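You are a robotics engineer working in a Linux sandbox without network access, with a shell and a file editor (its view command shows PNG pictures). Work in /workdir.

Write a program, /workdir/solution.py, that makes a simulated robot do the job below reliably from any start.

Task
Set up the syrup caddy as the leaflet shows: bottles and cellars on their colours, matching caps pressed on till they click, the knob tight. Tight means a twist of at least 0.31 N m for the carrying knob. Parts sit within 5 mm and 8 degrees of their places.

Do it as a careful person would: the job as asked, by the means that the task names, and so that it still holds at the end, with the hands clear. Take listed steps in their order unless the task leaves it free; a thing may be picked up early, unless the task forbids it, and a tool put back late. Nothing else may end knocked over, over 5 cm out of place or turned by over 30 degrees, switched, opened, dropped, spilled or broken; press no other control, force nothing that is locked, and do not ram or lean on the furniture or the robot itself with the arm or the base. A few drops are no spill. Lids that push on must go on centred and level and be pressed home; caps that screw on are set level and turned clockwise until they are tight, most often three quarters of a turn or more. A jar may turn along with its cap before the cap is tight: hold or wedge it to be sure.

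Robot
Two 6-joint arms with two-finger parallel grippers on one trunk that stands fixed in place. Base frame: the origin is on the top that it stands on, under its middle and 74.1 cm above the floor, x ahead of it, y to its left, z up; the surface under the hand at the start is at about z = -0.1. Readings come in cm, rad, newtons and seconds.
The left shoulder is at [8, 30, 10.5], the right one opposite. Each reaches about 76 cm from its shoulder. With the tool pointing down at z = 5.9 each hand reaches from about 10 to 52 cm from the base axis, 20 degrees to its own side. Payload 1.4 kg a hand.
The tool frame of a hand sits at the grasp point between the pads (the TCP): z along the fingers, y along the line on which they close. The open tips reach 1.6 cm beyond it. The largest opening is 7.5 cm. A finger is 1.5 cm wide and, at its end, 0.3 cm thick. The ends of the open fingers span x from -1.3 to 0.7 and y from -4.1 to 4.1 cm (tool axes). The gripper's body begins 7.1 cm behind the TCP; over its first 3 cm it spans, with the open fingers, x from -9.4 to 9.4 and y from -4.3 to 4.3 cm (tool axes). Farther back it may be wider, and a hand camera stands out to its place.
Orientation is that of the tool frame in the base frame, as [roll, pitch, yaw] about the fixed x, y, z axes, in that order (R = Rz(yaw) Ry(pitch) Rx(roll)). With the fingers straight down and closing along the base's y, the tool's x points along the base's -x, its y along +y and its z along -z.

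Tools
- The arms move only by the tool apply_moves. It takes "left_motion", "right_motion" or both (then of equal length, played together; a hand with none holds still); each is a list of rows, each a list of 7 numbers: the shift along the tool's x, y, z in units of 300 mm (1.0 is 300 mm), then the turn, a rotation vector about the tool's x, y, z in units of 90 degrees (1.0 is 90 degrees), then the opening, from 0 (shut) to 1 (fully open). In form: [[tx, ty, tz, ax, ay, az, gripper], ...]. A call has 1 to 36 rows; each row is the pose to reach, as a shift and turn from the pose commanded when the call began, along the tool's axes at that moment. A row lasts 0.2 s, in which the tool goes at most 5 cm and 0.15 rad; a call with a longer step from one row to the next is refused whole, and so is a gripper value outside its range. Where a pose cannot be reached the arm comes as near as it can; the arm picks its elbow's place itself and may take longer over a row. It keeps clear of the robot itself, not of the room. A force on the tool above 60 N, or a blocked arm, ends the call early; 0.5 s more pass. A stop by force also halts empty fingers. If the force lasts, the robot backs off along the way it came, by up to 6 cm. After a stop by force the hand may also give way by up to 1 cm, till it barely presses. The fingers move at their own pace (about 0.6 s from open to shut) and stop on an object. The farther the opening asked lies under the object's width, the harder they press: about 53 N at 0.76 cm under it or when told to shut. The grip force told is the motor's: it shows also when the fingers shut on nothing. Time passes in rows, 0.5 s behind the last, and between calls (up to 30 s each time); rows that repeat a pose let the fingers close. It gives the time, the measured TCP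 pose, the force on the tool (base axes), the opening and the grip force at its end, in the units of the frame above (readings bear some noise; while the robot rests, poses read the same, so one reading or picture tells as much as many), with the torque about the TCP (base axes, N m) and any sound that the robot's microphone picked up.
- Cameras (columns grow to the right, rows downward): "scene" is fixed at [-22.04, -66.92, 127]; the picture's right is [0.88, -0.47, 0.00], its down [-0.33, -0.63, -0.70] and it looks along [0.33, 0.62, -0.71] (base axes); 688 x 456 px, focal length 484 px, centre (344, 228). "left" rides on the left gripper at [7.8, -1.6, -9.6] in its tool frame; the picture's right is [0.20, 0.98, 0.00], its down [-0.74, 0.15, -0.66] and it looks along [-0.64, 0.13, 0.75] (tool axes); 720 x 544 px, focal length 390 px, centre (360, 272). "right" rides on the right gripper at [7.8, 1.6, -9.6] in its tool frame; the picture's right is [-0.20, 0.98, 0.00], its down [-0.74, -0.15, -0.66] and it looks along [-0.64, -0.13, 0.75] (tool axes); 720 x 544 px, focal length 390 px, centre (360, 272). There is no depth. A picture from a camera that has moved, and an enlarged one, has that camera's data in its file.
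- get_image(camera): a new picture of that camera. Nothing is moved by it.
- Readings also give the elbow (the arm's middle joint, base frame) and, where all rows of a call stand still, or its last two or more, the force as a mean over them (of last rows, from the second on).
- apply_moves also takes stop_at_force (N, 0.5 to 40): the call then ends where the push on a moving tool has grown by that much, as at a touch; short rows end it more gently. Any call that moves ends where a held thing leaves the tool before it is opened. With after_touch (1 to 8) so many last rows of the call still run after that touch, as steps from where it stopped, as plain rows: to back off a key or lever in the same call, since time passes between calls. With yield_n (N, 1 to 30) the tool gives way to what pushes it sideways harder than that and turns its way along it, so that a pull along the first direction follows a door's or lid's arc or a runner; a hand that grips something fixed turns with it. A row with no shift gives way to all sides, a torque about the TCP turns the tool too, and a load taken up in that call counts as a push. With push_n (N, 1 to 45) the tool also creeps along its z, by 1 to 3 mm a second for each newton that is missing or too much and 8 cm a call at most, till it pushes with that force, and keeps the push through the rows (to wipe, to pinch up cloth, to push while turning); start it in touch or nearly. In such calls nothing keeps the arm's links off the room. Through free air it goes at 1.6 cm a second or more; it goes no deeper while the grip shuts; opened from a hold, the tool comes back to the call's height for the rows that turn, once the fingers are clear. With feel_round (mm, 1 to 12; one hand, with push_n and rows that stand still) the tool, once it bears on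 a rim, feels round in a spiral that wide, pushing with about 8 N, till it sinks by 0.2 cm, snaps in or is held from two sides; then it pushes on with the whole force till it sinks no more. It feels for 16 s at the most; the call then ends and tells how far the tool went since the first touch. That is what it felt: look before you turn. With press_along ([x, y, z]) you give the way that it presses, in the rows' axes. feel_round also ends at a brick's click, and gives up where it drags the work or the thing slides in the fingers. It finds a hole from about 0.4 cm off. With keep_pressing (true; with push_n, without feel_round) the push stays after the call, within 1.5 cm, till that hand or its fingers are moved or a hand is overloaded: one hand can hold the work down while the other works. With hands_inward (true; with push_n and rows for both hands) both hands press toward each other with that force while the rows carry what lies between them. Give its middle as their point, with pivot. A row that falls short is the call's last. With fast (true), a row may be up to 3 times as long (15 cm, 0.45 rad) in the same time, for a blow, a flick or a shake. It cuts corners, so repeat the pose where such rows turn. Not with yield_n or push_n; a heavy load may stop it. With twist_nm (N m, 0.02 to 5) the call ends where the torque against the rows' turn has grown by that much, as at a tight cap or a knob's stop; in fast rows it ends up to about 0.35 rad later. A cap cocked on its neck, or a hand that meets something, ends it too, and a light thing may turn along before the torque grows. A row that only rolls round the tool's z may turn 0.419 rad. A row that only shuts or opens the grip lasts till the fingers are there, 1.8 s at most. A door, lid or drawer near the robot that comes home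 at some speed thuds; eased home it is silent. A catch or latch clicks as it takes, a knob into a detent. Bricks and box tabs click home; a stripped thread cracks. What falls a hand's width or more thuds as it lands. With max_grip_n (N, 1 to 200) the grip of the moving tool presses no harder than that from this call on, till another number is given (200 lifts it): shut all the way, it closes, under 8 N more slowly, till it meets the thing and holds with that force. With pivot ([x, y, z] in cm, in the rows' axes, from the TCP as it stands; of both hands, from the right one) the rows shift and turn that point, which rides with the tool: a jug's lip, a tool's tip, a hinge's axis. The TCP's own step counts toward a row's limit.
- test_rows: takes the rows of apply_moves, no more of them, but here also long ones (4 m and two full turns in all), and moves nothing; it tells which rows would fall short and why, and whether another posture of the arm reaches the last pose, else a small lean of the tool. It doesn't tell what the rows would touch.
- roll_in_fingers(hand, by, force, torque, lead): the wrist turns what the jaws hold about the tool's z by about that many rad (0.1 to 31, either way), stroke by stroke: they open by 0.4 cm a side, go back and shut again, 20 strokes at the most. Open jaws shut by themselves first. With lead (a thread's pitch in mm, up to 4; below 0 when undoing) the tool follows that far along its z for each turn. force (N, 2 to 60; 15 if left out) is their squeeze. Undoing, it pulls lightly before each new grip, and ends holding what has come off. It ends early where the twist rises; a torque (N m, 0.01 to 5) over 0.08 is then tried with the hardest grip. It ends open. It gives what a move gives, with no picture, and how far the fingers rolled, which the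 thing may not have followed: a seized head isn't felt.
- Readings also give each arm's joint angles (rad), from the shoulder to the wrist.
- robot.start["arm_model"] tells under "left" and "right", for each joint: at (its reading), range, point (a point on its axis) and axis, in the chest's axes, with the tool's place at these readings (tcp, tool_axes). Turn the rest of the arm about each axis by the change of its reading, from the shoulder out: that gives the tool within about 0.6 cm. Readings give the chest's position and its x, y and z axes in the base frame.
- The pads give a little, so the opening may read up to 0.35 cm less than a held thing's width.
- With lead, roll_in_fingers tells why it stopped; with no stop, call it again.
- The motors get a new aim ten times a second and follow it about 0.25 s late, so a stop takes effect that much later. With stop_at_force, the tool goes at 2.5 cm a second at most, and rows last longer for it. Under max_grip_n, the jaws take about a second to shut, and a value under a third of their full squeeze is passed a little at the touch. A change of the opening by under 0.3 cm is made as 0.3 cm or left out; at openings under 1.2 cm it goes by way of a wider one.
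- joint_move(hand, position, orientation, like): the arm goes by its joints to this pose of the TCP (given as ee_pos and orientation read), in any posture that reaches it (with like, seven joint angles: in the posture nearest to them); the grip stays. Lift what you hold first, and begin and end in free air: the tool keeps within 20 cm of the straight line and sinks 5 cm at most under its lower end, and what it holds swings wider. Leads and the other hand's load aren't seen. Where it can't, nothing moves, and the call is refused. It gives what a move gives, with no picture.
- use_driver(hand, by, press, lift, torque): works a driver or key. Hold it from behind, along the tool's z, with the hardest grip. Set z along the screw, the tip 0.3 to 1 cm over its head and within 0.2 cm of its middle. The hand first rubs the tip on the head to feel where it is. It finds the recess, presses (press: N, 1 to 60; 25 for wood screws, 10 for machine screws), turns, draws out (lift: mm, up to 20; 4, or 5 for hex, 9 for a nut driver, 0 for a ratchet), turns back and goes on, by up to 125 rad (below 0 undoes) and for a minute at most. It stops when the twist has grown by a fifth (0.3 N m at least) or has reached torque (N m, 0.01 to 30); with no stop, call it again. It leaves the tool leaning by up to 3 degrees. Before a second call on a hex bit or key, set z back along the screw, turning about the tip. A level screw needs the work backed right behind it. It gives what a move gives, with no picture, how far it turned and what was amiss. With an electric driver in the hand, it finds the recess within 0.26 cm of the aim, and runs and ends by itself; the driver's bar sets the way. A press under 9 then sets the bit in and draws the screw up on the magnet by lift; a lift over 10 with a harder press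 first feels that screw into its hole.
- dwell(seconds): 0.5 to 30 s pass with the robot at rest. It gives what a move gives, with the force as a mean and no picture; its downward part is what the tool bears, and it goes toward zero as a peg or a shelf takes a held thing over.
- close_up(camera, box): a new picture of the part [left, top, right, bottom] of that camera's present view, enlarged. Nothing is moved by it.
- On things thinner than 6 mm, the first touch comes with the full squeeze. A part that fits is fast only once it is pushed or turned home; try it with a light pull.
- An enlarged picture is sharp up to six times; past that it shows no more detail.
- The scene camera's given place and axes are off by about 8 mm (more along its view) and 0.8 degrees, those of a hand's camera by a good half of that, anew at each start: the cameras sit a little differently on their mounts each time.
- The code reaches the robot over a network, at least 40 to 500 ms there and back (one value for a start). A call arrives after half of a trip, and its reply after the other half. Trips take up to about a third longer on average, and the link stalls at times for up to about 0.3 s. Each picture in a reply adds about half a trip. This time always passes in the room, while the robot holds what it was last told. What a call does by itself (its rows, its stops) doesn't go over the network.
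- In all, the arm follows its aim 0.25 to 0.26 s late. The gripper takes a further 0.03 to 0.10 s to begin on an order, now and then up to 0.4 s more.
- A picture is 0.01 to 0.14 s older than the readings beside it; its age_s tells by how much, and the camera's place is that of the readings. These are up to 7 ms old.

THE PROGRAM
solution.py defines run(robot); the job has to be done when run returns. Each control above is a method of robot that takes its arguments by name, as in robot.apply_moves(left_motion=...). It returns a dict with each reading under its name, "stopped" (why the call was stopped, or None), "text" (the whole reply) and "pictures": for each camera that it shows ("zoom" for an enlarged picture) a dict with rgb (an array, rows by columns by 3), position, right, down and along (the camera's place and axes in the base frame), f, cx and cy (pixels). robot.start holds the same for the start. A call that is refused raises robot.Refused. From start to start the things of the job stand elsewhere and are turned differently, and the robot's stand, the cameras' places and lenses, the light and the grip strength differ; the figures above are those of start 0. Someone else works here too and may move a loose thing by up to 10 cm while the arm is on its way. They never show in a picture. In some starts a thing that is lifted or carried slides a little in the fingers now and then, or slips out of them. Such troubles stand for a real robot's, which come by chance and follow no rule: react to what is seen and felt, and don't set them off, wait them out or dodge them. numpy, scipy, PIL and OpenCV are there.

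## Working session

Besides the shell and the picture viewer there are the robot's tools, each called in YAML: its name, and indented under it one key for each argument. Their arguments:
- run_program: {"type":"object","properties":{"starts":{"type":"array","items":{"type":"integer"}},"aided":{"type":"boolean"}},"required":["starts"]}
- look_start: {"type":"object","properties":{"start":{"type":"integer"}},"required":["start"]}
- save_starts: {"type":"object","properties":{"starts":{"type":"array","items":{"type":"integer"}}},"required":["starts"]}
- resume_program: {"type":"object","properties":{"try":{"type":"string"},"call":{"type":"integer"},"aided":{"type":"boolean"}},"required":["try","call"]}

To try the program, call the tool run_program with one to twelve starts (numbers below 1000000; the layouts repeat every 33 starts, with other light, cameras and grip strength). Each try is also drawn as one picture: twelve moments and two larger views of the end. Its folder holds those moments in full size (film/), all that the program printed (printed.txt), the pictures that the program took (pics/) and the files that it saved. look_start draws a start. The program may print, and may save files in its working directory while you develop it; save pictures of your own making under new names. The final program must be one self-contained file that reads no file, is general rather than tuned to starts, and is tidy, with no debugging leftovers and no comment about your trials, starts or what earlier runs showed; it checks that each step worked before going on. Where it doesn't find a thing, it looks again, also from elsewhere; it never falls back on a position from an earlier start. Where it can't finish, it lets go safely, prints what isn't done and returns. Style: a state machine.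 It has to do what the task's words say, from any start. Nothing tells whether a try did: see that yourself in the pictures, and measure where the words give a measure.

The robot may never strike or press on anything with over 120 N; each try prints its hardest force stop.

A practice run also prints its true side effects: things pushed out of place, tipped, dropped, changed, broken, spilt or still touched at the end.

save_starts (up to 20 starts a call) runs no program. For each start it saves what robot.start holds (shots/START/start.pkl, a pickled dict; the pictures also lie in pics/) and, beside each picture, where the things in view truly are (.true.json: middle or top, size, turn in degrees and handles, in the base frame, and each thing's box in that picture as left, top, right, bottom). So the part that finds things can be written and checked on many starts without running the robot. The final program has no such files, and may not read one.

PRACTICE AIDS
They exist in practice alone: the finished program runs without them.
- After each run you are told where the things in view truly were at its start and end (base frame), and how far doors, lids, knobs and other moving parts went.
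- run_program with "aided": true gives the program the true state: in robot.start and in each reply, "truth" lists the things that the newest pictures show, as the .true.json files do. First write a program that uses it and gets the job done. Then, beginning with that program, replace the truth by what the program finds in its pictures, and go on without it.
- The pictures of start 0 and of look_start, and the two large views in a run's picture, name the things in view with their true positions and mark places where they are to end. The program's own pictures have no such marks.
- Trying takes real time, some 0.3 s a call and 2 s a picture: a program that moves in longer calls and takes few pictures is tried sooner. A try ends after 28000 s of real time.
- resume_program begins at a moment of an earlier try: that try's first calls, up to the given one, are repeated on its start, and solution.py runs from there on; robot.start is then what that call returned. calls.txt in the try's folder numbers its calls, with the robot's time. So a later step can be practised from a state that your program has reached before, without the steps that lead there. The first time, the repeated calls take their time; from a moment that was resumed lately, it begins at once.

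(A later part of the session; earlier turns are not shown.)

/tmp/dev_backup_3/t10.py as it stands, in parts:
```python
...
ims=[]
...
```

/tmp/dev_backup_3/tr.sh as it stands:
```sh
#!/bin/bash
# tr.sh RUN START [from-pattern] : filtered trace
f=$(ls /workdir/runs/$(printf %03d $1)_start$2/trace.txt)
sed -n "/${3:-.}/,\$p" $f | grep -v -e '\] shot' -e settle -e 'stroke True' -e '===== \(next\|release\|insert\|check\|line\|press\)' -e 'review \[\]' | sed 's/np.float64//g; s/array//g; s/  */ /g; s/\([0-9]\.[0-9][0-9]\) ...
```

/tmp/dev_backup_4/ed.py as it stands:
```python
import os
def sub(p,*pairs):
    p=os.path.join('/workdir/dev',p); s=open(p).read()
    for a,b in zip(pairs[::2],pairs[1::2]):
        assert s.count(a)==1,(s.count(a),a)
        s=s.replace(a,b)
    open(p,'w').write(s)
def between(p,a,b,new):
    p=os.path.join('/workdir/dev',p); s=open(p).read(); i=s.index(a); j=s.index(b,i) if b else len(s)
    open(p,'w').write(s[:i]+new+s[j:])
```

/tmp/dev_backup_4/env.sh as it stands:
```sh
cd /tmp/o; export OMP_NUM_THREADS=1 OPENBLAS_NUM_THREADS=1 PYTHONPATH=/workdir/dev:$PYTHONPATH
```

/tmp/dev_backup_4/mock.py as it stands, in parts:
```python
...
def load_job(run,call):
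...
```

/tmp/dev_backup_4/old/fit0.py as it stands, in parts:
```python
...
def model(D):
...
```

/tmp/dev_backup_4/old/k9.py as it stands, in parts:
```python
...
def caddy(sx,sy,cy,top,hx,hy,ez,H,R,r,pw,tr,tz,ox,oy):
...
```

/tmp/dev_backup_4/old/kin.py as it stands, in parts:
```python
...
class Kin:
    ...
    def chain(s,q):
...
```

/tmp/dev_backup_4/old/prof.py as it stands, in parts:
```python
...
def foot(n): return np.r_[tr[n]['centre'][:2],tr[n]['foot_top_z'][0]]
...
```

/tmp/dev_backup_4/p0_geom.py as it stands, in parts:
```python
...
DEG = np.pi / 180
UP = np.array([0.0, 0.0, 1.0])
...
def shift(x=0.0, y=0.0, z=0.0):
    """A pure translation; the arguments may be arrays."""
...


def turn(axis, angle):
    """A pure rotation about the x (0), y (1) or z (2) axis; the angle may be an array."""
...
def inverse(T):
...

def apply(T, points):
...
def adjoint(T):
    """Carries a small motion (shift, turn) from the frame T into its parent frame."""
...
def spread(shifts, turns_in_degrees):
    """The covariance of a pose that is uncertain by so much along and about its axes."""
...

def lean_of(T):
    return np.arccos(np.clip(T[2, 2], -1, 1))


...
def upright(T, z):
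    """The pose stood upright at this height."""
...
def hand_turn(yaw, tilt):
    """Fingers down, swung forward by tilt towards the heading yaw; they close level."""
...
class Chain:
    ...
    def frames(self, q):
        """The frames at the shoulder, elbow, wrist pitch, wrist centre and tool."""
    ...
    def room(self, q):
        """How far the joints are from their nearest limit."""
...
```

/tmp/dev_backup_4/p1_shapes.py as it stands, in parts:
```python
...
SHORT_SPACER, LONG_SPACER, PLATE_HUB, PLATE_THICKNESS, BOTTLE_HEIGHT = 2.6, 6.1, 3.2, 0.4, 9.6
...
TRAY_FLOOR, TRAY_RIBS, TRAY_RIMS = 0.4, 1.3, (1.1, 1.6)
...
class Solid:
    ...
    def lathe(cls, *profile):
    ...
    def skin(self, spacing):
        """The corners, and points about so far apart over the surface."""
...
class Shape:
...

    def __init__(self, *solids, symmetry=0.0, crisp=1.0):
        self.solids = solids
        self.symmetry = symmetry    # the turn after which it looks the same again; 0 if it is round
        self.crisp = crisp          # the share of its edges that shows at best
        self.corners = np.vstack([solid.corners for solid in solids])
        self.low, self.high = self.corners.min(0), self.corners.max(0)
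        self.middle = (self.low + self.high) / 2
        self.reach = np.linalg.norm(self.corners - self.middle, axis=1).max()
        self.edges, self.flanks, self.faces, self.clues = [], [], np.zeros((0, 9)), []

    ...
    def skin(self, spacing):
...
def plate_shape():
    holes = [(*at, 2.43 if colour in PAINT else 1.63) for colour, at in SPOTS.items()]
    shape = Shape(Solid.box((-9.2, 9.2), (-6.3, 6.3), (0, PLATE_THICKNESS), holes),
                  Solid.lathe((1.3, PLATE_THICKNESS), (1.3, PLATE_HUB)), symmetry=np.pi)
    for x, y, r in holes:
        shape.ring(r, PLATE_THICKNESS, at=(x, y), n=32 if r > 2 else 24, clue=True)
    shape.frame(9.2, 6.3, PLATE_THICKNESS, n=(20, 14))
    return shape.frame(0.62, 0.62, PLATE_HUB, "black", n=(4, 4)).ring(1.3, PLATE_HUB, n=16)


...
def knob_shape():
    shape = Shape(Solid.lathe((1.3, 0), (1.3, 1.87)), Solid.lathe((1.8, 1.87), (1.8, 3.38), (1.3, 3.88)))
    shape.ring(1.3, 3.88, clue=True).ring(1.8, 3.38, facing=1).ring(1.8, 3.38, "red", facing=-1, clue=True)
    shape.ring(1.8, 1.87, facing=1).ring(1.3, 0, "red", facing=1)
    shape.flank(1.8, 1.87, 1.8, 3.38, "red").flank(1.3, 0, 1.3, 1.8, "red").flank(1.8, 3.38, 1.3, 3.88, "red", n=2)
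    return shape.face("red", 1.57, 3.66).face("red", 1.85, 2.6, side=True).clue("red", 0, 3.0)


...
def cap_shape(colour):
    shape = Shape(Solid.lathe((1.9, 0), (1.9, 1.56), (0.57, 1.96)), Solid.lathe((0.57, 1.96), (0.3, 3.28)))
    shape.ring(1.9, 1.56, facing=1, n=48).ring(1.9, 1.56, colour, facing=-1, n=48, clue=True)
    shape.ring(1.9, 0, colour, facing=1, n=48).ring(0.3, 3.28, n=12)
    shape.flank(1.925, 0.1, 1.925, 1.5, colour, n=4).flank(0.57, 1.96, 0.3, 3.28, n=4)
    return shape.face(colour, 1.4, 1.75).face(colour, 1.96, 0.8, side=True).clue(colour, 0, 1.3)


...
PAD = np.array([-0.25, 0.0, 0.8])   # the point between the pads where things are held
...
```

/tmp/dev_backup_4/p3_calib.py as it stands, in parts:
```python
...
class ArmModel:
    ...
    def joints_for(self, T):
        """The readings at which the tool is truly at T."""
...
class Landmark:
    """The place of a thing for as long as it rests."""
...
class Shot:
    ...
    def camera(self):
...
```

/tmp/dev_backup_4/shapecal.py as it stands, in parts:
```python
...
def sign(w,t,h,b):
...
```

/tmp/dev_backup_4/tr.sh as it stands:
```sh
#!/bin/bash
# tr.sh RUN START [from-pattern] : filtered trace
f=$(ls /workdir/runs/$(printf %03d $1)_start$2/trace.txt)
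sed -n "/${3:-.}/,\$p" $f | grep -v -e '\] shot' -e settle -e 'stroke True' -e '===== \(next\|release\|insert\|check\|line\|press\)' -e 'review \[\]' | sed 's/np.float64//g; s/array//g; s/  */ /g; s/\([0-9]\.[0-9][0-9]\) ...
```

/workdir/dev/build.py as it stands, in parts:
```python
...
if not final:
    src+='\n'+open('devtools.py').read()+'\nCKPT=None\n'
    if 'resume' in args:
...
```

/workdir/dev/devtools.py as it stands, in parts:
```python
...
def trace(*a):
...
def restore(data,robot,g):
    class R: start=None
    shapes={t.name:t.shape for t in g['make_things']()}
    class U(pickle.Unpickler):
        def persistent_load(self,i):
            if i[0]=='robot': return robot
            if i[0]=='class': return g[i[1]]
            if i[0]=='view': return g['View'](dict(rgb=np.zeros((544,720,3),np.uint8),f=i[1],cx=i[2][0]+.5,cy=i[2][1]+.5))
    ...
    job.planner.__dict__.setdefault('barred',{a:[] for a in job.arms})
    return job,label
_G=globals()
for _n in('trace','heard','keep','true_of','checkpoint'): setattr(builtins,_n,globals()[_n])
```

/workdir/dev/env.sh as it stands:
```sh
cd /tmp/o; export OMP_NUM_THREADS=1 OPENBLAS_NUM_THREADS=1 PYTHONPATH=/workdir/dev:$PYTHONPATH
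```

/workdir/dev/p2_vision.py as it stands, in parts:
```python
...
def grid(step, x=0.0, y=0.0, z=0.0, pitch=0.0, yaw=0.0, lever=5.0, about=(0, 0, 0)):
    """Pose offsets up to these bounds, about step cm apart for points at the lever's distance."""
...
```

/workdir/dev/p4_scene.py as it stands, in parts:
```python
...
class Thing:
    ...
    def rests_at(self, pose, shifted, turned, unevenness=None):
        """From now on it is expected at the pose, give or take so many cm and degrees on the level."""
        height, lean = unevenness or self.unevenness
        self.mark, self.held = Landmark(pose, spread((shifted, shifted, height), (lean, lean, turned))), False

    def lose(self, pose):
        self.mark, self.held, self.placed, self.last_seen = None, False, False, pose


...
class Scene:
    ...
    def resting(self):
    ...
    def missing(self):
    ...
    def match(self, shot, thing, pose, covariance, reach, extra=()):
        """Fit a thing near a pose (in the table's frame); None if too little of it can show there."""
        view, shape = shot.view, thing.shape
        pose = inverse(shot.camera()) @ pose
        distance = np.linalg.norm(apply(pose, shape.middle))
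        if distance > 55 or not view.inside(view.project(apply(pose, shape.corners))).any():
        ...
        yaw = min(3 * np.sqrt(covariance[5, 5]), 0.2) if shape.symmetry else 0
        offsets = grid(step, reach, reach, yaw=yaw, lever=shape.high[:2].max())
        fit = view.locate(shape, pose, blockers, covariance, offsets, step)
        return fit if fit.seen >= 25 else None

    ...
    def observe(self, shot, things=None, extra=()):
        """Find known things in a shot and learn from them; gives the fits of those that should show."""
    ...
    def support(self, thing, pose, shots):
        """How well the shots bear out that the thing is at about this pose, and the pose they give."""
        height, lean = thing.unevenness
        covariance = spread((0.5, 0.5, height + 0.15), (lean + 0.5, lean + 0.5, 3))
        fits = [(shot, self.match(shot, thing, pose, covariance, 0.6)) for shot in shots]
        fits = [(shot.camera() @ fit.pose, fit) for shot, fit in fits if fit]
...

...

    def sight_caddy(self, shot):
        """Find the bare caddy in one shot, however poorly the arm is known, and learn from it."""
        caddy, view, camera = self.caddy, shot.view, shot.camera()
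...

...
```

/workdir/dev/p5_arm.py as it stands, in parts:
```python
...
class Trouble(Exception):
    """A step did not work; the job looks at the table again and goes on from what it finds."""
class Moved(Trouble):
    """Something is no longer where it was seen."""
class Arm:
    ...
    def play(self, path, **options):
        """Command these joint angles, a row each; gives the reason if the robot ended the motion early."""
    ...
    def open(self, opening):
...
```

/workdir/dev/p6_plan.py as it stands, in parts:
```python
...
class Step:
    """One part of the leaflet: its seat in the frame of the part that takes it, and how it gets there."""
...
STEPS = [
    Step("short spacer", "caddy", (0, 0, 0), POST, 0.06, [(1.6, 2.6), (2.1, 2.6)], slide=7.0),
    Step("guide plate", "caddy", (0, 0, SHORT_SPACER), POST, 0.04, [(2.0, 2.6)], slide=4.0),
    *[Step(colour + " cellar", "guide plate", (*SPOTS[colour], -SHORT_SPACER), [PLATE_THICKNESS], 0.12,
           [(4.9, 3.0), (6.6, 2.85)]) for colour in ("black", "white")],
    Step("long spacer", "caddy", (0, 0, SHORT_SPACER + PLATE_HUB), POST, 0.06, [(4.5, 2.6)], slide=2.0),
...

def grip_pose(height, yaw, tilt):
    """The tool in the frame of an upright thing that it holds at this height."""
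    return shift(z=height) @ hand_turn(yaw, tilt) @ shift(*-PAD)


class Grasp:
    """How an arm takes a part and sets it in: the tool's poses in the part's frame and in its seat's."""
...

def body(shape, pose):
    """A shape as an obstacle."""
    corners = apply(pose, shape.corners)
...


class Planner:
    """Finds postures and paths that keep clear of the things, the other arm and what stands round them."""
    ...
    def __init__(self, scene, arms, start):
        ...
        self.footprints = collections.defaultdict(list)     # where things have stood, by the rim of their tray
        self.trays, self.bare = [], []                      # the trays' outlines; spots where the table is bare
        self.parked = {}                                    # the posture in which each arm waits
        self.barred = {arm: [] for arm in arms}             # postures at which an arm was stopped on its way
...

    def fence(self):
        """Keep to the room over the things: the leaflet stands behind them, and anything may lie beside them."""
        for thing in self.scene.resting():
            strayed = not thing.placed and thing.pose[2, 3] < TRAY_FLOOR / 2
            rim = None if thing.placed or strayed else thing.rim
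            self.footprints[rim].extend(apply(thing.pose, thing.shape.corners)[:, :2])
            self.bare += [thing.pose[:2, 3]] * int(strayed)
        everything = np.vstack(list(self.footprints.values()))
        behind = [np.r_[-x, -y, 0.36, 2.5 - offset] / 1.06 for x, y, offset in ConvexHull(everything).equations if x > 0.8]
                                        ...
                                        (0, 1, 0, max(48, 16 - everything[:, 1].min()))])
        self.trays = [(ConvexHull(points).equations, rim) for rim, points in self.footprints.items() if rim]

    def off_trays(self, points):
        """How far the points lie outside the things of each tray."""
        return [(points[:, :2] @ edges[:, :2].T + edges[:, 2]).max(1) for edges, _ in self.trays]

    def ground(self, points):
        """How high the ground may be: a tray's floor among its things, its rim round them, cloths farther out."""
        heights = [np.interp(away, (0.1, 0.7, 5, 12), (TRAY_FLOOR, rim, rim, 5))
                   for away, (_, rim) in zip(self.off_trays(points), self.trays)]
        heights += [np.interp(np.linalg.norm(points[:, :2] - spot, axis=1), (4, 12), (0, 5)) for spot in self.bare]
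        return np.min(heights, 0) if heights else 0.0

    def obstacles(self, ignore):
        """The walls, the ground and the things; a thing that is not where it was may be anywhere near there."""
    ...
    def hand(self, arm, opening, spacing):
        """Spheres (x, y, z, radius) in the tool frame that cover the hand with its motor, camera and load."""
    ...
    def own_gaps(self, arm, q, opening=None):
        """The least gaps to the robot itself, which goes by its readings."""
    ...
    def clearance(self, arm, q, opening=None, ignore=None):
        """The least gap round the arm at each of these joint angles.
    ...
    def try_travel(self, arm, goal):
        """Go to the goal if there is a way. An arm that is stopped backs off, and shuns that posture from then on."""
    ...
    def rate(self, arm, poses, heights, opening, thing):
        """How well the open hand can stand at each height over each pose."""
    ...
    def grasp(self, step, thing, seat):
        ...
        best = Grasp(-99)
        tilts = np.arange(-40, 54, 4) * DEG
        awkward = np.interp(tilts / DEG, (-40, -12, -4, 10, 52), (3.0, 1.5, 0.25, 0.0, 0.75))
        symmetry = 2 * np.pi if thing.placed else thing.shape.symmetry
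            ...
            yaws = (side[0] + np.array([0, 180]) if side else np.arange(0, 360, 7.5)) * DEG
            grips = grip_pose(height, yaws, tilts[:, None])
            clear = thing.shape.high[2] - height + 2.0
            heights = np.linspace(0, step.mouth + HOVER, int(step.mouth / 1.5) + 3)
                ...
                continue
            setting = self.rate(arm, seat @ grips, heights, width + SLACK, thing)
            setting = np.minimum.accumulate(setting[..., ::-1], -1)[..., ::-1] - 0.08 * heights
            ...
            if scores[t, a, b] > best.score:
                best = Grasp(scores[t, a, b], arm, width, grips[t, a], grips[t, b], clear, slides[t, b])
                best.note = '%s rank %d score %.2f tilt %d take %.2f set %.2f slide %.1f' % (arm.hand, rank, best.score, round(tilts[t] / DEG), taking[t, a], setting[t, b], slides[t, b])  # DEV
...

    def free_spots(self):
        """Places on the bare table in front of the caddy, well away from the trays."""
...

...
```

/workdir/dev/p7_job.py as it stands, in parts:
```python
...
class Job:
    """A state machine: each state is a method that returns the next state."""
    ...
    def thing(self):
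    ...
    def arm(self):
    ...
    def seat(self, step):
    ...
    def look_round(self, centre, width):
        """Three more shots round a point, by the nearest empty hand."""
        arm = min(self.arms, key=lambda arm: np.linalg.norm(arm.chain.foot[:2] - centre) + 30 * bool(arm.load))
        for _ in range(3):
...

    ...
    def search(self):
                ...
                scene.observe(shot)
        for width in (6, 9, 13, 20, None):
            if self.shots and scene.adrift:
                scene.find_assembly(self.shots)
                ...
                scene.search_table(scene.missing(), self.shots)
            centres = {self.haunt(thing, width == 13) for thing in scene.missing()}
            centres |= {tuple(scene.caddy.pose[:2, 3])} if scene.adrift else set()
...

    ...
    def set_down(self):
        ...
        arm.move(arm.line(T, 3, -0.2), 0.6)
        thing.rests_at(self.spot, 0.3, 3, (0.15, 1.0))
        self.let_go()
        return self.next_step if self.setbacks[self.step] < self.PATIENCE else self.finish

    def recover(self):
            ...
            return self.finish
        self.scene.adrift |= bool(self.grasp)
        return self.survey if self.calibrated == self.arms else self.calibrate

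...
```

```bash
. /workdir/dev/env.sh; python - <<'E'
from ed import *
sub('p0_geom.py','''def lean_of(T):
''','''def level_spread(T, shifts, turns_in_degrees):
    """The same for a pose that is uncertain by so much along and about the table's axes."""
    carry = adjoint(inverse(T) @ shift(*T[:3, 3]))
    return carry @ spread(shifts, turns_in_degrees) @ carry.T


def lean_of(T):
''')
sub('p1_shapes.py',
'''symmetry=0.0, crisp=1.0):''','''symmetry=0.0, crisp=1.0, leans=(90,)):''',
'''        self.corners = np.vstack([solid''','''        self.leans = leans          # by how many degrees it leans when it has toppled
        self.corners = np.vstack([solid''',
'''(1.3, PLATE_HUB)), symmetry=np.pi)''','''(1.3, PLATE_HUB)), symmetry=np.pi, leans=())''',
'''Solid.lathe((1.8, 1.87), (1.8, 3.38), (1.3, 3.88)))''','''Solid.lathe((1.8, 1.87), (1.8, 3.38), (1.3, 3.88)),
                  leans=(90, 180))''',
'''Solid.lathe((0.57, 1.96), (0.3, 3.28)))''','''Solid.lathe((0.57, 1.96), (0.3, 3.28)),
                  leans=(90, 133))''')
sub('p4_scene.py',
'''        self.mark, self.held = Landmark(pose, spread((shifted, shifted, height), (lean, lean, turned))), False
''','''        self.mark = Landmark(pose, level_spread(pose, (shifted, shifted, height), (lean, lean, turned)))
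        self.held = False
''',
'''    def lose(self, pose):
''','''    def toppled(self):
        return lean_of(self.pose) > 45 * DEG

    def lying(self, lean=90):
        """Its pose when it has toppled so far, with its middle over the origin."""
        T = turn(0, lean * DEG) @ shift(*-self.shape.middle)
        return shift(z=-apply(T, self.shape.corners)[:, 2].min()) @ T

    def lose(self, pose):
''',
'''        pose = inverse(shot.camera()) @ pose
        distance =''','''        level, pose = inverse(pose) @ shift(*pose[:3, 3]), inverse(shot.camera()) @ pose
        distance =''',
'''        offsets = grid(step, reach, reach, yaw=yaw, lever=shape.high[:2].max())
''','''        offsets = level @ grid(step, reach, reach, yaw=yaw, lever=shape.high[:2].max()) @ inverse(level)
''',
'''        covariance = spread((0.5, 0.5, height + 0.15), (lean + 0.5, lean + 0.5, 3))
''','''        covariance = level_spread(pose, (0.5, 0.5, height + 0.15), (lean + 0.5, lean + 0.5, 3))
''',
'''    def sight_caddy(self, shot):
''','''    def find_toppled(self, thing, shots, radius):
        """Search the last shots for a part that lies within this radius of where it was."""
        tiles = [(x, y) for x, y in itertools.product(range(-24, 25, 8), repeat=2) if np.hypot(x, y) < radius]
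        fits, results = [], []
        for shot, tile, yaw, lean in itertools.product(shots[-3:], tiles, range(0, 360, 15), thing.shape.leans):
            pose = shift(*thing.last_seen[:2, 3] + tile, TRAY_FLOOR) @ turn(2, yaw * DEG) @ thing.lying(lean)
            fit = self.match(shot, thing, pose, level_spread(pose, (9, 9, 0.4), (4, 4, 8)), 4.0)
            if fit:
                fits.append((fit.quality * fit.seen / (fit.seen + 20), shot.camera() @ fit.pose))
        for _, pose in sorted(fits, key=lambda fit: -fit[0])[:15]:
            results.append(self.support(thing, self.support(thing, pose, shots)[1], shots))
        trace("toppled", thing.name, [(round(float(s), 2), p[:3, 3].round(1).tolist(), p[:3, 2].round(1).tolist()) for s, p in sorted(results, key=lambda r: -r[0])[:6]])  # DEV
        score, pose = max(results, key=lambda result: result[0], default=(0.0, None))
        if score > self.GOOD:
            thing.rests_at(pose, 0.4, 4, (0.4, 4))
            for shot in shots:
                self.observe(shot, [thing])

    def sight_caddy(self, shot):
''')
sub('p7_job.py',
'''        for width in (6, 9, 13, 20, None):
''','''        for radius, width in ((0, 6), (14, 9), (20, 13), (30, 20), (30, None)):
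''',
'''            centres = {self.haunt''','''            for thing in scene.missing():
                if thing.last_seen is not None:
                    scene.find_toppled(thing, self.shots, radius)
            centres = {self.haunt''',
'''+ 30 * bool(arm.load))''','''+ 45 * bool(arm.load))''',
'''        self.scene.adrift |= bool(self.grasp)
''','''        self.scene.adrift |= bool(self.grasp) and self.setbacks[self.step] % 3 == 2
''')
sub('p6_plan.py',
'''def grip_pose(height, yaw, tilt):
    """The tool in the frame of an upright thing that it holds at this height."""
    return shift(z=height) @ hand_turn(yaw, tilt) @ shift(*-PAD)
''','''def grip_pose(height, yaw, tilt, short):
    """The tool in the frame of a thing that it holds at this height, with the pads so far short of its axis."""
    return shift(-short * np.cos(yaw), -short * np.sin(yaw), height) @ hand_turn(yaw, tilt) @ shift(*-PAD)
''',
'''        self.trays, self.bare = [], []                      # the trays' outlines; spots where the table is bare
''','''        self.stands = collections.defaultdict(list)         # the poses in which round parts stood there
        self.trays, self.bare = [], []                      # the trays' outlines; other points of the ground
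''',
'''            strayed = not thing.placed and thing.pose[2, 3] < TRAY_FLOOR / 2
            rim = None if thing.placed or strayed else thing.rim
            self.footprints[rim].extend(apply(thing.pose, thing.shape.corners)[:, :2])
            self.bare += [thing.pose[:2, 3]] * int(strayed)
''','''            corners = apply(thing.pose, thing.shape.corners)
            strayed = not thing.placed and (thing.pose[2, 3] < TRAY_FLOOR / 2 or thing.toppled())
            rim = None if thing.placed or strayed else thing.rim
            self.footprints[rim].extend(corners[:, :2])
            if strayed:
                self.bare.append(np.r_[corners[:, :2].mean(0), corners[:, 2].min()])
            elif rim and not thing.shape.symmetry and not self.trays:
                self.stands[rim].append(upright(thing.pose, TRAY_FLOOR))
''',
'''        heights += [np.interp(np.linalg.norm(points[:, :2] - spot, axis=1), (4, 12), (0, 5)) for spot in self.bare]
''','''        heights += [np.interp(np.hypot(*(points - spot).T[:2]), (5, 13), (spot[2], 5)) for spot in self.bare]
''',
'''        tilts = np.arange(-40, 54, 4) * DEG
''','''        tilts = np.arange(-40, 54, 4) * DEG + (lean_of(thing.pose) - 14 * DEG if thing.toppled() else 0)
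        short = max(1.0 - thing.shape.high[1], 0) if thing.toppled() else 0     # keeps the tips off the ground
''',
'''grips = grip_pose(height, yaws, tilts[:, None])''','''grips = grip_pose(height, yaws, tilts[:, None], short)''')
between('p6_plan.py','    def free_spots(self)',None,'''    def free_spots(self, thing):
        """Places to stand a part: where others stood on its tray, and on the bare table in front of the caddy."""
        x, y = self.scene.caddy.pose[:2, 3]
        table = np.array(list(itertools.product(np.arange(20, max(x, 21), 3), y + np.arange(-4, 5, 4), [0.0])))
        table = table[np.min(self.off_trays(table), 0) > 8]
        points = np.vstack([table] + [pose[:3, 3] for pose in self.stands[thing.rim]])
        gaps = np.min([other.shape.distance(apply(inverse(other.pose), points + UP))
                       for other in self.scene.resting() if other is not thing], 0)
        spots = [points[k] for k in np.argsort(np.abs(gaps - 8))[:4] if gaps[k] > 4]
        self.bare += [spot for spot in spots if spot[2] == 0]
        return [shift(*spot) for spot in spots]

    def relay(self, step, thing, spot):
        """The best way to take a thing and set it down at this pose."""
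        grips = step.grips[-1:] if thing.shape.symmetry else step.grips[:1] if thing.toppled() else step.grips
        grasp = self.grasp(Step(step.name, None, (0, 0, 0), [1.0], 0.0, grips), thing, spot)
        grasp.relay = spot
        return grasp

    def plan(self, step, thing):
        """The grasp that takes a part to its seat or stands it up; or else to a spot from which that goes well."""
        def onward():
            if thing.toppled():
                return max([Grasp(-99)] + [self.relay(step, thing, spot) for spot in spots], key=lambda way: way.score)
            return self.grasp(step, thing, thing.pose if thing.placed else self.scene.things[step.mate].pose @ step.seat)

        spots = [] if thing.placed or thing.shape.symmetry and not thing.toppled() else self.free_spots(thing)
        best, mark = onward(), thing.mark
        lying = [spot @ turn(2, yaw * DEG) @ thing.lying() for spot in spots for yaw in (90, 30, 150, 0, 180)]
        for stop in lying if thing.toppled() else spots:
            if best.score > -3:
                break
            first = self.relay(step, thing, stop)
            if first.score - 1.5 > best.score:
                thing.rests_at(stop, 0.1, 1)
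                first.score, thing.mark = min(first.score, onward().score) - 1.5, mark
                best = max(best, first, key=lambda way: way.score)
        if best.score < -7:
            raise Trouble("no hand can take the %s to its place" % thing.name)
        return best
''')
sub('devtools.py','''    return job,label
''','''    if not hasattr(job.planner,'stands'):
        import collections; job.planner.stands=collections.defaultdict(list)
        if job.planner.trays: job.planner.trays=[]; job.planner.fence()
    return job,label
''')
E
cat > /workdir/dev/x_topple.py <<'E'

# practice only: knock parts over by letting go of them while tilted
TOPPLE=dict(TOPPLE_LIST)
_line_up=Job.line_up
def line_up(self):
    if self.step.name in TOPPLE:
        heading,height,tilt=TOPPLE.pop(self.step.name); arm=self.arm; best=None
        for dh in (0,30,-30,60,-60,90,-90,120,-120,150,-150,180):
            R=turn(2,(heading+dh)*DEG)@turn(1,-tilt*DEG)@turn(2,-(heading+dh)*DEG)
            for spin in range(0,360,15):
                T=shift(*self.spot[:2,3],height)@R@turn(2,spin*DEG)@shift(*-self.thing.shape.middle)@inverse(arm.load_pose); q=arm.model.joints_for(T)
                if arm.model.room(q)>.05 and self.planner.clearance(arm,q)>.7 and self.planner.try_travel(arm,q):
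                    trace('TOPPLING',heading+dh); load=arm.load; arm.open(7.0); arm.play([arm.aim]*4); arm.load=load; arm.news+='left the tool'; raise Moved('dropped for practice')
        trace('could not topple')
    return _line_up(self)
Job.line_up=line_up
E
grep -n '===== pick' /workdir/runs/025_start9/trace.txt /workdir/runs/025_start4/trace.txt | cut -d: -f3 | tr '\n' ' '
```

```text
[55|143|39] ===== pick short spacer [79|215|43] ===== pick guide plate [100|253|47] ===== pick black cellar [119|287|52] ===== pick white cellar [139|324|56] ===== pick long spacer [160|364|59] ===== pick knob [392|834|70] ===== pick green bottle [411|871|73] ===== pick blue bottle [426|900|76] ===== pick red bottle [442|931|79] ===== pick yellow bottle [459|965|83] ===== pick green cap [486|1012|87] ===== pick blue cap [514|1060|92] ===== pick red cap [540|1109|97] ===== pick yellow cap [568|1162|101] ===== pick sign [54|135|40] ===== pick short spacer [74|194|45] ===== pick guide plate [94|225|48] ===== pick black cellar [115|258|54] ===== pick white cellar [136|292|59] ===== pick long spacer [156|325|62] ===== pick knob [399|746|73] ===== pick green bottle [418|782|77] ===== pick blue bottle [435|811|81] ===== pick red bottle [455|848|85] ===== pick yellow bottle [474|880|89] ===== pick green cap [497|921|94] ===== pick blue cap [520|958|99] ===== pick red cap [544|994|104] ===== pick yellow cap [569|1036|109] ===== pick sign 
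```

```bash
. /workdir/dev/env.sh; sed -i 's/for yaw in (90, 30, 150, 0, 180)/for yaw in (270, 210, 330, 0, 180)/' /workdir/dev/p6_plan.py; cd /workdir/dev; echo "TOPPLE_LIST=[('short spacer',(0,4.0,60)),('black cellar',(0,5.0,40)),('white cellar',(150,5.0,35)),('long spacer',(60,4.5,40)),('knob',(-60,4.0,50))]" > /tmp/o/l.py; cat x_topple.py >> /tmp/o/l.py; python build.py dev stop=screw resume 25:4 54 /tmp/o/l.py
```

```text
try 025_start4 call 54
2325 lines
```

resume_program:
  try: "025_start4"
  call: 54
  aided: true

```text
start 4: the program ran to its end; ended at 319 s after 81 calls; force stops 0; side effects: none; picture: runs/028_start4/film.png
truly, at the start (base frame, cm): syrup caddy base middle [26.3, -12.2, 7.1], turned -176.0 degrees; maple syrup bottle middle [39.9, 9.4, 5.0], turned -82.0 degrees; cherry syrup bottle middle [39.7, 22.6, 5.0], turned -79.0 degrees; blueberry syrup bottle middle [38.9, 16.3, 5.0], turned -82.0 degrees; apple syrup bottle middle [32.2, 18.9, 5.0], turned -82.0 degrees; small salt cellar middle [20.7, 20.9, 3.9], turned 113.0 degrees; small pepper cellar middle [22.5, 8.7, 3.9], turned -63.0 degrees; guide plate middle [43.4, -32.5, 2.7], turned -82.0 degrees; short spacer middle [30.1, -24.4, 1.5], turned 32.0 degrees; long spacer middle [33.6, -29.6, 3.3], turned -102.0 degrees; hotcake sign middle [26.9, -39.4, 4.0], turned -82.0 degrees; yellow pour cap middle [26.1, 21.6, 1.9], turned -82.0 degrees; red pour cap middle [28.0, 7.7, 1.9], turned -82.0 degrees; green pour cap middle [33.5, 11.5, 1.9], turned -82.0 degrees; carrying knob middle [30.8, -40.5, 2.2], turned -3.0 degrees; brown drying tray middle [36.7, -33.5, 0.6], turned -82.0 degrees
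truly, at the end (base frame, cm): syrup caddy base middle [26.3, -12.2, 7.1], turned -176.0 degrees; maple syrup bottle middle [39.9, 9.4, 5.0], turned -82.0 degrees; cherry syrup bottle middle [39.7, 22.6, 5.0], turned -79.0 degrees; blueberry syrup bottle middle [38.9, 16.3, 5.0], turned -82.0 degrees; apple syrup bottle middle [32.2, 18.9, 5.0], turned -82.0 degrees; small salt cellar middle [20.7, 20.9, 3.9], turned 113.0 degrees; small pepper cellar middle [21.2, 12.2, 1.7], turned 76.0 degrees; guide plate middle [26.3, -11.4, 5.2], turned 4.0 degrees; short spacer middle [26.4, -11.3, 2.3], turned -103.0 degrees; long spacer middle [33.6, -29.6, 3.3], turned -102.0 degrees; hotcake sign middle [26.9, -39.4, 4.0], turned -82.0 degrees; yellow pour cap middle [26.1, 21.6, 1.9], turned -82.0 degrees; red pour cap middle [28.0, 7.7, 1.9], turned -82.0 degrees; blue pour cap middle [27.3, 14.8, 1.9], turned -83.0 degrees; green pour cap middle [33.5, 11.5, 1.9], turned -82.0 degrees; carrying knob middle [30.8, -40.5, 2.2], turned -3.0 degrees
line_up: dropped for practice
line_up: dropped for practice
pick: no hand can take the black cellar to its place
pick: no hand can take the black cellar to its place
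pick: no hand can take the black cellar to its place
pick: no hand can take the black cellar to its place
pick: no hand can take the black cellar to its place
pick: no hand can take the black cellar to its place
pick: no hand can take the black cellar to its place
pick: no hand can take the black cellar to its place
Not done: the black cellar is not in its place.
Not done: the white cellar is not in its place.
Not done: the long spacer is not in its place.
Not done: the knob is not in its place.
Not done: the green bottle is not in its place.
Not done: the blue bottle is not in its place.
Not done: the red bottle is not in its place.
Not done: the yellow bottle is not in its place.
Not done: the green cap is not in its place.
Not done: the blue cap is not in its place.
Not done: the red cap is not in its place.
Not done: the yellow cap is not in its place.
Not done: the sign is not in its place.
```

```bash
cd /workdir; W=330 dev/tr.sh 28 4 | grep -e toppl -e TOPP -e ' at ' -e find -e TROUBLE | head -14; . dev/env.sh; ls /workdir/runs/028_start4 | grep shot | tail -4; python /workdir/dev/t10.py 3 520 28:4:39 28:4:40 28:4:41
```

```text
[62|155|5] TOPPLING -30
[64|157|5] TROUBLE line_up dropped for practice [ 30.8 -24.8 0.2 -8. 0. ]
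[66|160|5] toppled short spacer []
[73|179|7] find short spacer [(0.74, [30.8, -24.9])]
[73|179|7] at short spacer [ 30.84 -24.82 0.36 0.01] [ 30.8 -24.8 0.2 -8. 0. ]
[123|268|18] TOPPLING 0
[125|271|18] TROUBLE line_up dropped for practice [ 21.4 8.7 -0.5 -64. 56. ]
[127|274|18] toppled black cellar []
[134|292|21] find black cellar [(0.22, [22.8, 9.4]), (0.37, [22.3, 14.9]), (0.0, [15.6, 19.9]), (0.09, [35.7, 21.9]), (0.15, [29.4, 11.1]), (0.0, [31.1, 22.9]), (0.11, [23.1, -2.6]), (0.08, [17.2, -5.0]), (0.28, [22.6, 14.8]), (0.23, [23.1, 9.3]), (0.0, [15.5, 20.0]), (0.08, [36.3, 22.1]), (0.13, [37.3, 20.7]), (0.0, [31.8, 23.1
[134|292|39] toppled black cellar [(0.7, [24.8, 11.4, 1.9], [-1.0, 0.2, 0.0]), (0.69, [24.7, 11.3, 1.5], [-1.0, 0.2, 0.0]), (0.69, [24.8, 11.4, 1.9], [-1.0, 0.2, 0.0]), (0.68, [24.8, 11.4, 1.6], [-1.0, 0.2, 0.0]), (0.57, [19.2, 12.7, 1.4], [1.0, -0.3, -0.1]), (0.56, [19.1, 12.8, 1.6], [1.0, -0.2, -0.0])]
[134|292|39] at short spacer [ 26.38 -11.29 1.18 -176.6 ] [ 26.4 -11.3 1. -103. 0. ]
[134|292|39] at black cellar [ 24.73 11.39 1.82 -104.14] [21.2 12.2 -0.2 76. 90. ]
[134|292|39] TROUBLE pick no hand can take the black cellar to its place [21.2 12.2 -0.2 76. 90. ]
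[134|292|39] at short spacer [ 26.38 -11.29 1.18 -176.6 ] [ 26.4 -11.3 1. -103. 0. ]
shot_038.pkl
shot_039.pkl
shot_040.pkl
shot_041.pkl
```

View /workdir/pics/m.png

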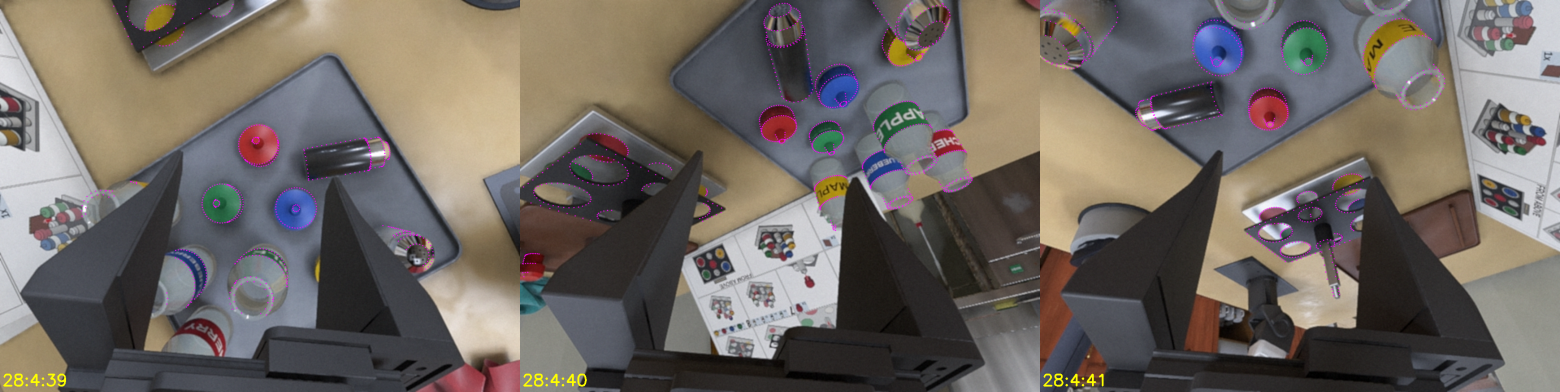

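```bash
. /workdir/dev/env.sh; cat > /tmp/o/pl.py <<'E'
from mock import *
import sys
job,_=load_job(sys.argv[1],int(sys.argv[2])); P=job.planner; t=job.scene.things[sys.argv[3]]; st=next(s for s in STEPS if s.name==t.name)
print([s[:3,3] for s in P.free_spots(t)],P.bare[-1:],t.pose)
g0=Planner.grasp
def g(self,step,thing,seat):
    t0=time.time(); r=g0(self,step,thing,seat); print(thing.pose[:3,3],thing.pose[:3,2],'->',seat[:3,3],seat[:3,2],getattr(r,'note',None),'%.1fs'%(time.time()-t0)); return r
Planner.grasp=g
try: print(P.plan(st,t).note)
except Trouble as e: print(e)
E
python /tmp/o/pl.py 28:4 134 'black cellar'
```

```text
[] [array([19.84, 12.62,  0.34])] [[-0.24  0.03 -0.97 24.73]
 [-0.97  0.    0.24 11.39]
 [ 0.01  1.    0.02  1.82]
 [ 0.    0.    0.    1.  ]]
no hand can take the black cellar to its place
```

```bash
. /workdir/dev/env.sh; python - <<'E'
from ed import *
sub('p6_plan.py','''[:4] if gaps[k] > 4]''','''[:4] if gaps[k] > thing.shape.high[0] + 1.2]''')
E
python /tmp/o/pl.py 28:4 134 'black cellar'; cd /workdir/dev; echo "TOPPLE_LIST=[('white cellar',(150,5.0,35)),('long spacer',(60,4.5,40)),('knob',(-60,4.0,50))]" > /tmp/o/l.py; cat x_topple.py >> /tmp/o/l.py; python build.py dev stop=screw resume 28:4 127 /tmp/o/l.py
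```

```text
[array([22.6 ,  8.76,  0.4 ])] [array([19.84, 12.62,  0.34])] [[-0.24  0.03 -0.97 24.73]
 [-0.97  0.    0.24 11.39]
 [ 0.01  1.    0.02  1.82]
 [ 0.    0.    0.    1.  ]]
[24.73 11.39  1.82] [-0.97  0.24  0.02] -> [22.6   8.76  0.4 ] [0. 0. 1.] left rank 0 score -25.04 tilt 59 take -24.01 set -0.28 slide 0.0 0.8s
[24.73 11.39  1.82] [-0.97  0.24  0.02] -> [26.28  8.76  1.88] [-1.  0.  0.] right rank 0 score -1.29 tilt 91 take -0.15 set -0.39 slide 0.0 0.7s
[26.28  8.76  1.88] [-1.  0.  0.] -> [22.6   8.76  0.4 ] [0. 0. 1.] left rank 0 score -23.01 tilt 68 take -0.88 set -21.38 slide 0.0 0.6s
[24.73 11.39  1.82] [-0.97  0.24  0.02] -> [24.44  5.57  1.88] [-0.5   0.87  0.  ] right rank 0 score -1.22 tilt 95 take -0.20 set -0.27 slide 0.0 0.6s
[24.44  5.57  1.88] [-0.5   0.87  0.  ] -> [22.6   8.76  0.4 ] [0. 0. 1.] right rank 0 score -40.56 tilt 56 take -39.18 set -0.64 slide 0.0 0.3s
[24.73 11.39  1.82] [-0.97  0.24  0.02] -> [24.44 11.95  1.88] [-0.5  -0.87  0.  ] left rank 0 score -9.82 tilt 83 take -8.66 set -0.42 slide 0.0 0.6s
[24.44 11.95  1.88] [-0.5  -0.87  0.  ] -> [22.6   8.76  0.4 ] [0. 0. 1.] left rank 0 score -27.01 tilt 72 take -0.67 set -25.58 slide 0.0 0.3s
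[24.73 11.39  1.82] [-0.97  0.24  0.02] -> [22.6  12.44  1.88] [ 0. -1.  0.] left rank 0 score -9.70 tilt 83 take -8.66 set -0.30 slide 0.0 0.6s
[22.6  12.44  1.88] [ 0. -1.  0.] -> [22.6   8.76  0.4 ] [0. 0. 1.] left rank 0 score -23.38 tilt 68 take -1.25 set -21.38 slide 0.0 0.3s
[24.73 11.39  1.82] [-0.97  0.24  0.02] -> [22.6   5.07  1.88] [0. 1. 0.] right rank 0 score -1.18 tilt 95 take -0.20 set -0.23 slide 0.0 0.7s
[22.6   5.07  1.88] [0. 1. 0.] -> [22.6   8.76  0.4 ] [0. 0. 1.] right rank 0 score -71.73 tilt 84 take -2.02 set -68.96 slide 0.0 0.4s
no hand can take the black cellar to its place
try 028_start4 call 127
2325 lines
```

```bash
. /workdir/dev/env.sh; cat > /tmp/o/pl2.py <<'E'
from mock import *
import sys
job,_=load_job('28:4',134); P=job.planner; t=job.scene.things['black cellar']
for pose in [t.pose]+[shift(x,y,.4)@turn(2,a*DEG)@t.lying() for x,y,a in ((22.6,8.8,330),(22.6,8.8,210),(33,12,270),(33,12,240))]:
  print(pose[:3,3],pose[:3,2])
  for arm in job.arms:
    for tilt in (44,52,60):
        G=grip_pose(4.9,np.array([90,270])*DEG,tilt*DEG,0); T=pose@G; T=T[T[:,2,2].argmin()]
        q=arm.model.joints_for(T)[None]; h=P.hand(arm,4.5,1.1); fr=arm.model.frames(q); ob=P.obstacles(t)
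        print(' ',arm.hand,tilt,q[0],'room %.2f own %.1f walls %.1f ground %.1f things %.1f'%(arm.model.room(q)[0],P.own_gaps(arm,q,4.5)[0],P.gaps(fr,h,ob[:1])[0],P.gaps(fr,h,ob[1:2])[0],P.gaps(fr,h,ob[2:])[0]))
E
python /tmp/o/pl2.py
```

```text
[24.73 11.39  1.82] [-0.97  0.24  0.02]
  left 44 [-1.66 -0.31  2.86  0.4  -0.78  1.79] room 0.17 own -2.0 walls 4.0 ground -3.9 things 2.5
  left 52 [-1.56 -0.39  2.8   0.5  -0.63  1.89] room 0.12 own -1.0 walls 4.0 ground -2.5 things 2.2
  left 60 [-1.45 -0.43  2.74  0.6  -0.47  1.99] room 0.03 own -0.0 walls 4.0 ground -0.9 things 2.0
  right 44 [ 1.58  0.96  1.11  1.32  0.73 -1.2 ] room 0.21 own -2.5 walls 4.0 ground -3.9 things 2.5
  right 52 [ 1.54  0.89  1.16  1.27  0.61 -1.28] room 0.27 own -1.2 walls 4.0 ground -2.5 things 2.2
  right 60 [ 1.51  0.84  1.18  1.24  0.47 -1.34] room 0.30 own 0.4 walls 4.0 ground -0.9 things 2.0
[24.44 11.99  1.88] [-0.5  -0.87  0.  ]
  left 44 [-1.36  0.72  1.63  1.41 -0.52  0.58] room 0.12 own 4.0 walls 4.0 ground -4.6 things -0.1
  left 52 [-1.33  0.61  1.71  1.3  -0.45  0.66] room 0.23 own 4.0 walls 4.0 ground -3.2 things -0.1
  left 60 [-1.3   0.5   1.79  1.2  -0.38  0.74] room 0.33 own 4.0 walls 4.0 ground -1.7 things 0.4
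  right 44 [ 1.22  0.16  2.61 -0.41  0.11 -2.99] room -0.95 own 4.0 walls 4.0 ground -4.6 things -0.1
  right 52 [ 1.21  0.12  2.49 -0.11  0.09 -2.98] room -0.94 own 4.0 walls 4.0 ground -3.2 things -0.1
  right 60 [ 1.2   0.13  2.34  0.16  0.06 -2.98] room -0.93 own 4.0 walls 4.0 ground -1.7 things 0.4
[24.44  5.61  1.88] [-0.5   0.87  0.  ]
  left 44 [-0.75 -0.73  3.14 -0.07  0.2  -2.93] room -0.87 own -0.0 walls 3.7 ground -2.4 things -1.1
  left 52 [-0.78 -0.68  3.    0.16  0.15 -2.93] room -0.87 own 1.7 walls 4.0 ground -1.0 things -1.2
  left 60 [-0.81 -0.59  2.87  0.33  0.11 -2.94] room -0.88 own 2.5 walls 4.0 ground 0.6 things -1.4
  right 44 [ 1.41  1.46 -0.18  2.14  0.46 -0.5 ] room -0.62 own 1.2 walls 4.0 ground 3.8 things 0.1
  right 52 [ 1.39  1.41 -0.05  2.05  0.4  -0.57] room -0.52 own 1.1 walls 4.0 ground 3.3 things -0.8
  right 60 [ 1.37  1.36  0.09  1.97  0.32 -0.64] room -0.44 own 1.3 walls 4.0 ground 2.5 things -0.5
[36.69 12.    1.88] [-1.  0.  0.]
  left 44 [-1.08 -0.03  2.71 -0.02 -0.7   2.23] room -0.20 own 4.0 walls 4.0 ground -0.7 things -0.9
  left 52 [-1.02 -0.08  2.63  0.18 -0.56  2.23] room -0.20 own 4.0 walls 4.0 ground 0.8 things -0.4
  left 60 [-0.96 -0.09  2.54  0.35 -0.43  2.26] room -0.22 own 4.0 walls 4.0 ground 1.1 things 0.1
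  right 44 [ 1.32  0.72  1.6   0.59  0.76 -1.9 ] room 0.15 own 4.0 walls 4.0 ground -0.7 things -0.9
  right 52 [ 1.28  0.7   1.53  0.71  0.62 -1.9 ] room 0.15 own 4.0 walls 4.0 ground 0.8 things -0.4
  right 60 [ 1.25  0.7   1.45  0.82  0.48 -1.91] room 0.13 own 4.0 walls 4.0 ground 1.1 things 0.0
[36.19 10.16  1.88] [-0.87  0.5   0.  ]
  left 44 [-0.7  -0.28  3.   -0.4  -0.14  3.02] room -0.99 own 3.6 walls 4.0 ground -0.4 things -1.7
  left 52 [-0.68 -0.32  2.86 -0.08 -0.11  3.02] room -0.99 own 4.0 walls 4.0 ground 1.1 things -1.1
  left 60 [-0.67 -0.29  2.72  0.17 -0.08  3.02] room -0.99 own 4.0 walls 4.0 ground 1.1 things -0.9
  right 44 [ 1.31  1.43  0.18  1.77  0.75 -1.17] room -0.26 own 1.3 walls 4.0 ground 0.4 things -1.0
  right 52 [ 1.29  1.38  0.23  1.73  0.63 -1.25] room -0.21 own 1.7 walls 4.0 ground 1.1 things -1.1
  right 60 [ 1.26  1.21  0.49  1.57  0.5  -1.31] room -0.04 own 1.5 walls 4.0 ground 1.1 things -0.9
```

```bash
. /workdir/dev/env.sh; python - <<'E'
from ed import *
sub('p6_plan.py',
'''def body(shape, pose):
''','''def outside(edges, points):
    """How far the points lie outside a convex outline on the table."""
    return (points[:, :2] @ edges[:, :2].T + edges[:, 2]).max(1)


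def body(shape, pose):
''',
'''        self.parked = {}  ''','''        self.yard = None                                    # the outline round the arms' feet and all the things
        self.parked = {}  ''',
'''        self.trays = [(ConvexHull(points).equations, rim) for rim, points in self.footprints.items() if rim]

    def off_trays(self, points):
        """How far the points lie outside the things of each tray."""
        return [(points[:, :2] @ edges[:, :2].T + edges[:, 2]).max(1) for edges, _ in self.trays]
''','''        self.trays = {rim: ConvexHull(points).equations for rim, points in self.footprints.items() if rim}
        self.yard = ConvexHull(np.vstack([everything] + [arm.chain.foot[:2] for arm in self.arms])).equations
''',
'''self.trays, self.bare = [], []  ''','''self.trays, self.bare = {}, []  ''',
'''        heights = [np.interp(away, (0.1, 0.7, 5, 12), (TRAY_FLOOR, rim, rim, 5))
                   for away, (_, rim) in zip(self.off_trays(points), self.trays)]
''','''        if self.yard is None:
            return 0.0
        heights = [np.interp(outside(edges, points), (0.1, 0.7, 5, 12), (TRAY_FLOOR, rim, rim, 5))
                   for rim, edges in self.trays.items()]
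''',
'''        return np.min(heights, 0) if heights else 0.0
''','''        return np.min(heights + [np.interp(outside(self.yard, points), (0, 7), (max(TRAY_RIMS), 5))], 0)
''',
'''        tilts = np.arange(-40, 54, 4) * DEG + (lean_of(thing.pose) - 14 * DEG if thing.toppled() else 0)
        short = max(1.0 - thing.shape.high[1], 0) if thing.toppled() else 0     # keeps the tips off the ground
        awkward = np.interp(tilts / DEG, (-40, -12, -4, 10, 52), (3.0, 1.5, 0.25, 0.0, 0.75))
''','''        tilts, short, rock = np.arange(-40, 54, 4) * DEG, 0.0, 0.0
        awkward = np.interp(tilts / DEG, (-40, -12, -4, 10, 52), (3.0, 1.5, 0.25, 0.0, 0.75))
        if thing.toppled():     # a flat part is taken with the very tips; a round one rocks upright by itself
            tilts = np.outer((-1, 1), np.arange(-27, 29, 5) * DEG + (lean_of(thing.pose) + lean_of(seat)) / 2).ravel()
            short, awkward = max(1.0 - thing.shape.high[1], 0), 0 * tilts
            rock = np.sign(tilts) * 10 * DEG * seat[2, 2] * (not thing.shape.symmetry)
''',
'''            clear = thing.shape''','''            sets = grip_pose(height, yaws, (tilts - rock)[:, None], short)
            clear = thing.shape''',
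'''setting = self.rate(arm, seat @ grips, heights''','''setting = self.rate(arm, seat @ sets, heights''',
'''grips[t, a], grips[t, b], clear''','''grips[t, a], sets[t, b], clear''')
between('p6_plan.py','    def free_spots(self',None,'''    def fits(self, thing, pose):
        """Whether a part has room at this pose, on its tray's floor or on the bare table well away from the trays."""
        corners = apply(pose, thing.shape.skin(1.1))
        away = {rim: outside(edges, corners) for rim, edges in self.trays.items()}
        level = away[thing.rim].max() < 0.3 if corners[:, 2].min() > TRAY_FLOOR / 2 else np.min([*away.values()]) > 6
        return level and all(other.shape.distance(apply(inverse(other.pose), corners)).min() > 1.2
                             for other in self.scene.resting() if other is not thing)

    def free_spots(self, thing):
        """Places to stand a part: on the table in front of the caddy, and where others stood on its tray."""
        table = np.array(list(itertools.product(np.arange(17, 45, 4), np.arange(-40, 41, 4), [0.0])))
        front = self.scene.caddy.pose[:3, 3] - (17, 0, 0)
        table = sorted(table[outside(self.yard, table) < 0], key=lambda point: np.linalg.norm(point - front))
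        spots = [shift(*point) for point in table if self.fits(thing, shift(*point))][:4]
        self.bare += [spot[:3, 3] for spot in spots]
        return spots + [pose for pose in self.stands[thing.rim] if self.fits(thing, pose)]

    def relay(self, step, thing, spot):
        """The best way to take a thing and set it down at this pose."""
        grips = step.grips[-1:] if thing.shape.symmetry else step.grips[:1] if thing.toppled() else step.grips
        grasp = self.grasp(Step(step.name, None, (0, 0, 0), [1.0], 0.0, grips), thing, spot)
        grasp.relay = spot
        return grasp

    def ways(self, thing):
        """The poses by which a part may go on, None being its seat. One that has toppled is first stood up."""
        if not thing.toppled():
            yield [None]
        if thing.toppled():
            spots = self.free_spots(thing)
            yield from ([spot @ turn(2, yaw * DEG)] for spot in spots for yaw in (90, 0)[:1 + bool(thing.shape.symmetry)])
            for spot, yaw in itertools.product(spots, (270, 225, 315, 180, 0)):
                yield [spot @ turn(2, yaw * DEG) @ thing.lying(), spot @ turn(2, yaw * DEG)]
        elif not thing.placed and not thing.shape.symmetry:
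            yield from ([spot, None] for spot in self.free_spots(thing))

    def plan(self, step, thing):
        """The first grasp of a good way for a part."""
        seat = thing.pose if thing.placed else self.scene.things[step.mate].pose @ step.seat
        best, mark = Grasp(-7), thing.mark
        for stops in self.ways(thing):
            grasps = []
            for stop in stops:
                grasps.append(self.grasp(step, thing, seat) if stop is None else self.relay(step, thing, stop))
                grasps[0].score = min(grasps[0].score, grasps[-1].score - 1.5 * (len(stops) - 1))
                if stop is None or grasps[0].score < best.score:
                    break
                thing.rests_at(stop, 0.1, 1)
            best, thing.mark = max(best, grasps[0], key=lambda grasp: grasp.score), mark
            if best.score > -3:
                break
        if not best.arm:
            raise Trouble("no hand can take the %s to its place" % thing.name)
        return best
''')
sub('p6_plan.py','''        """The best way to take a thing and set it down at this pose."""
''','''        """The best way to take a thing and set it down at this pose."""
        if not self.fits(thing, spot):
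            return Grasp(-99)
''')
sub('p7_job.py','''        thing.rests_at(self.spot, 0.3, 3, (0.15, 1.0))
''','''        thing.rests_at(self.spot if self.grasp.relay is None else self.grasp.relay, 0.5, 3, (0.15, 1.0))
''')
sub('devtools.py','''    if not hasattr(job.planner,'stands'):
        import collections; job.planner.stands=collections.defaultdict(list)
        if job.planner.trays: job.planner.trays=[]; job.planner.fence()
''','''    if not hasattr(job.planner,'yard'):
        import collections; job.planner.yard=None
        if not hasattr(job.planner,'stands'): job.planner.stands=collections.defaultdict(list); job.planner.trays={}
        if job.planner.footprints: job.planner.fence()
''')
E
python /tmp/o/pl.py 28:4 134 'black cellar'
```

```text
[array([17.,  0.,  0.]), array([ 17., -24.,   0.]), array([ 21., -24.,   0.]), array([ 17., -28.,   0.]), array([22.6 ,  8.76,  0.4 ])] [array([ 17., -28.,   0.])] [[-0.24  0.03 -0.97 24.73]
 [-0.97  0.    0.24 11.39]
 [ 0.01  1.    0.02  1.82]
 [ 0.    0.    0.    1.  ]]
[24.73 11.39  1.82] [-0.97  0.24  0.02] -> [17.  0.  0.] [0. 0. 1.] left rank 0 score -0.62 tilt -47 take -0.42 set -0.20 slide 0.0 1.4s
left rank 0 score -0.62 tilt -47 take -0.42 set -0.20 slide 0.0
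```

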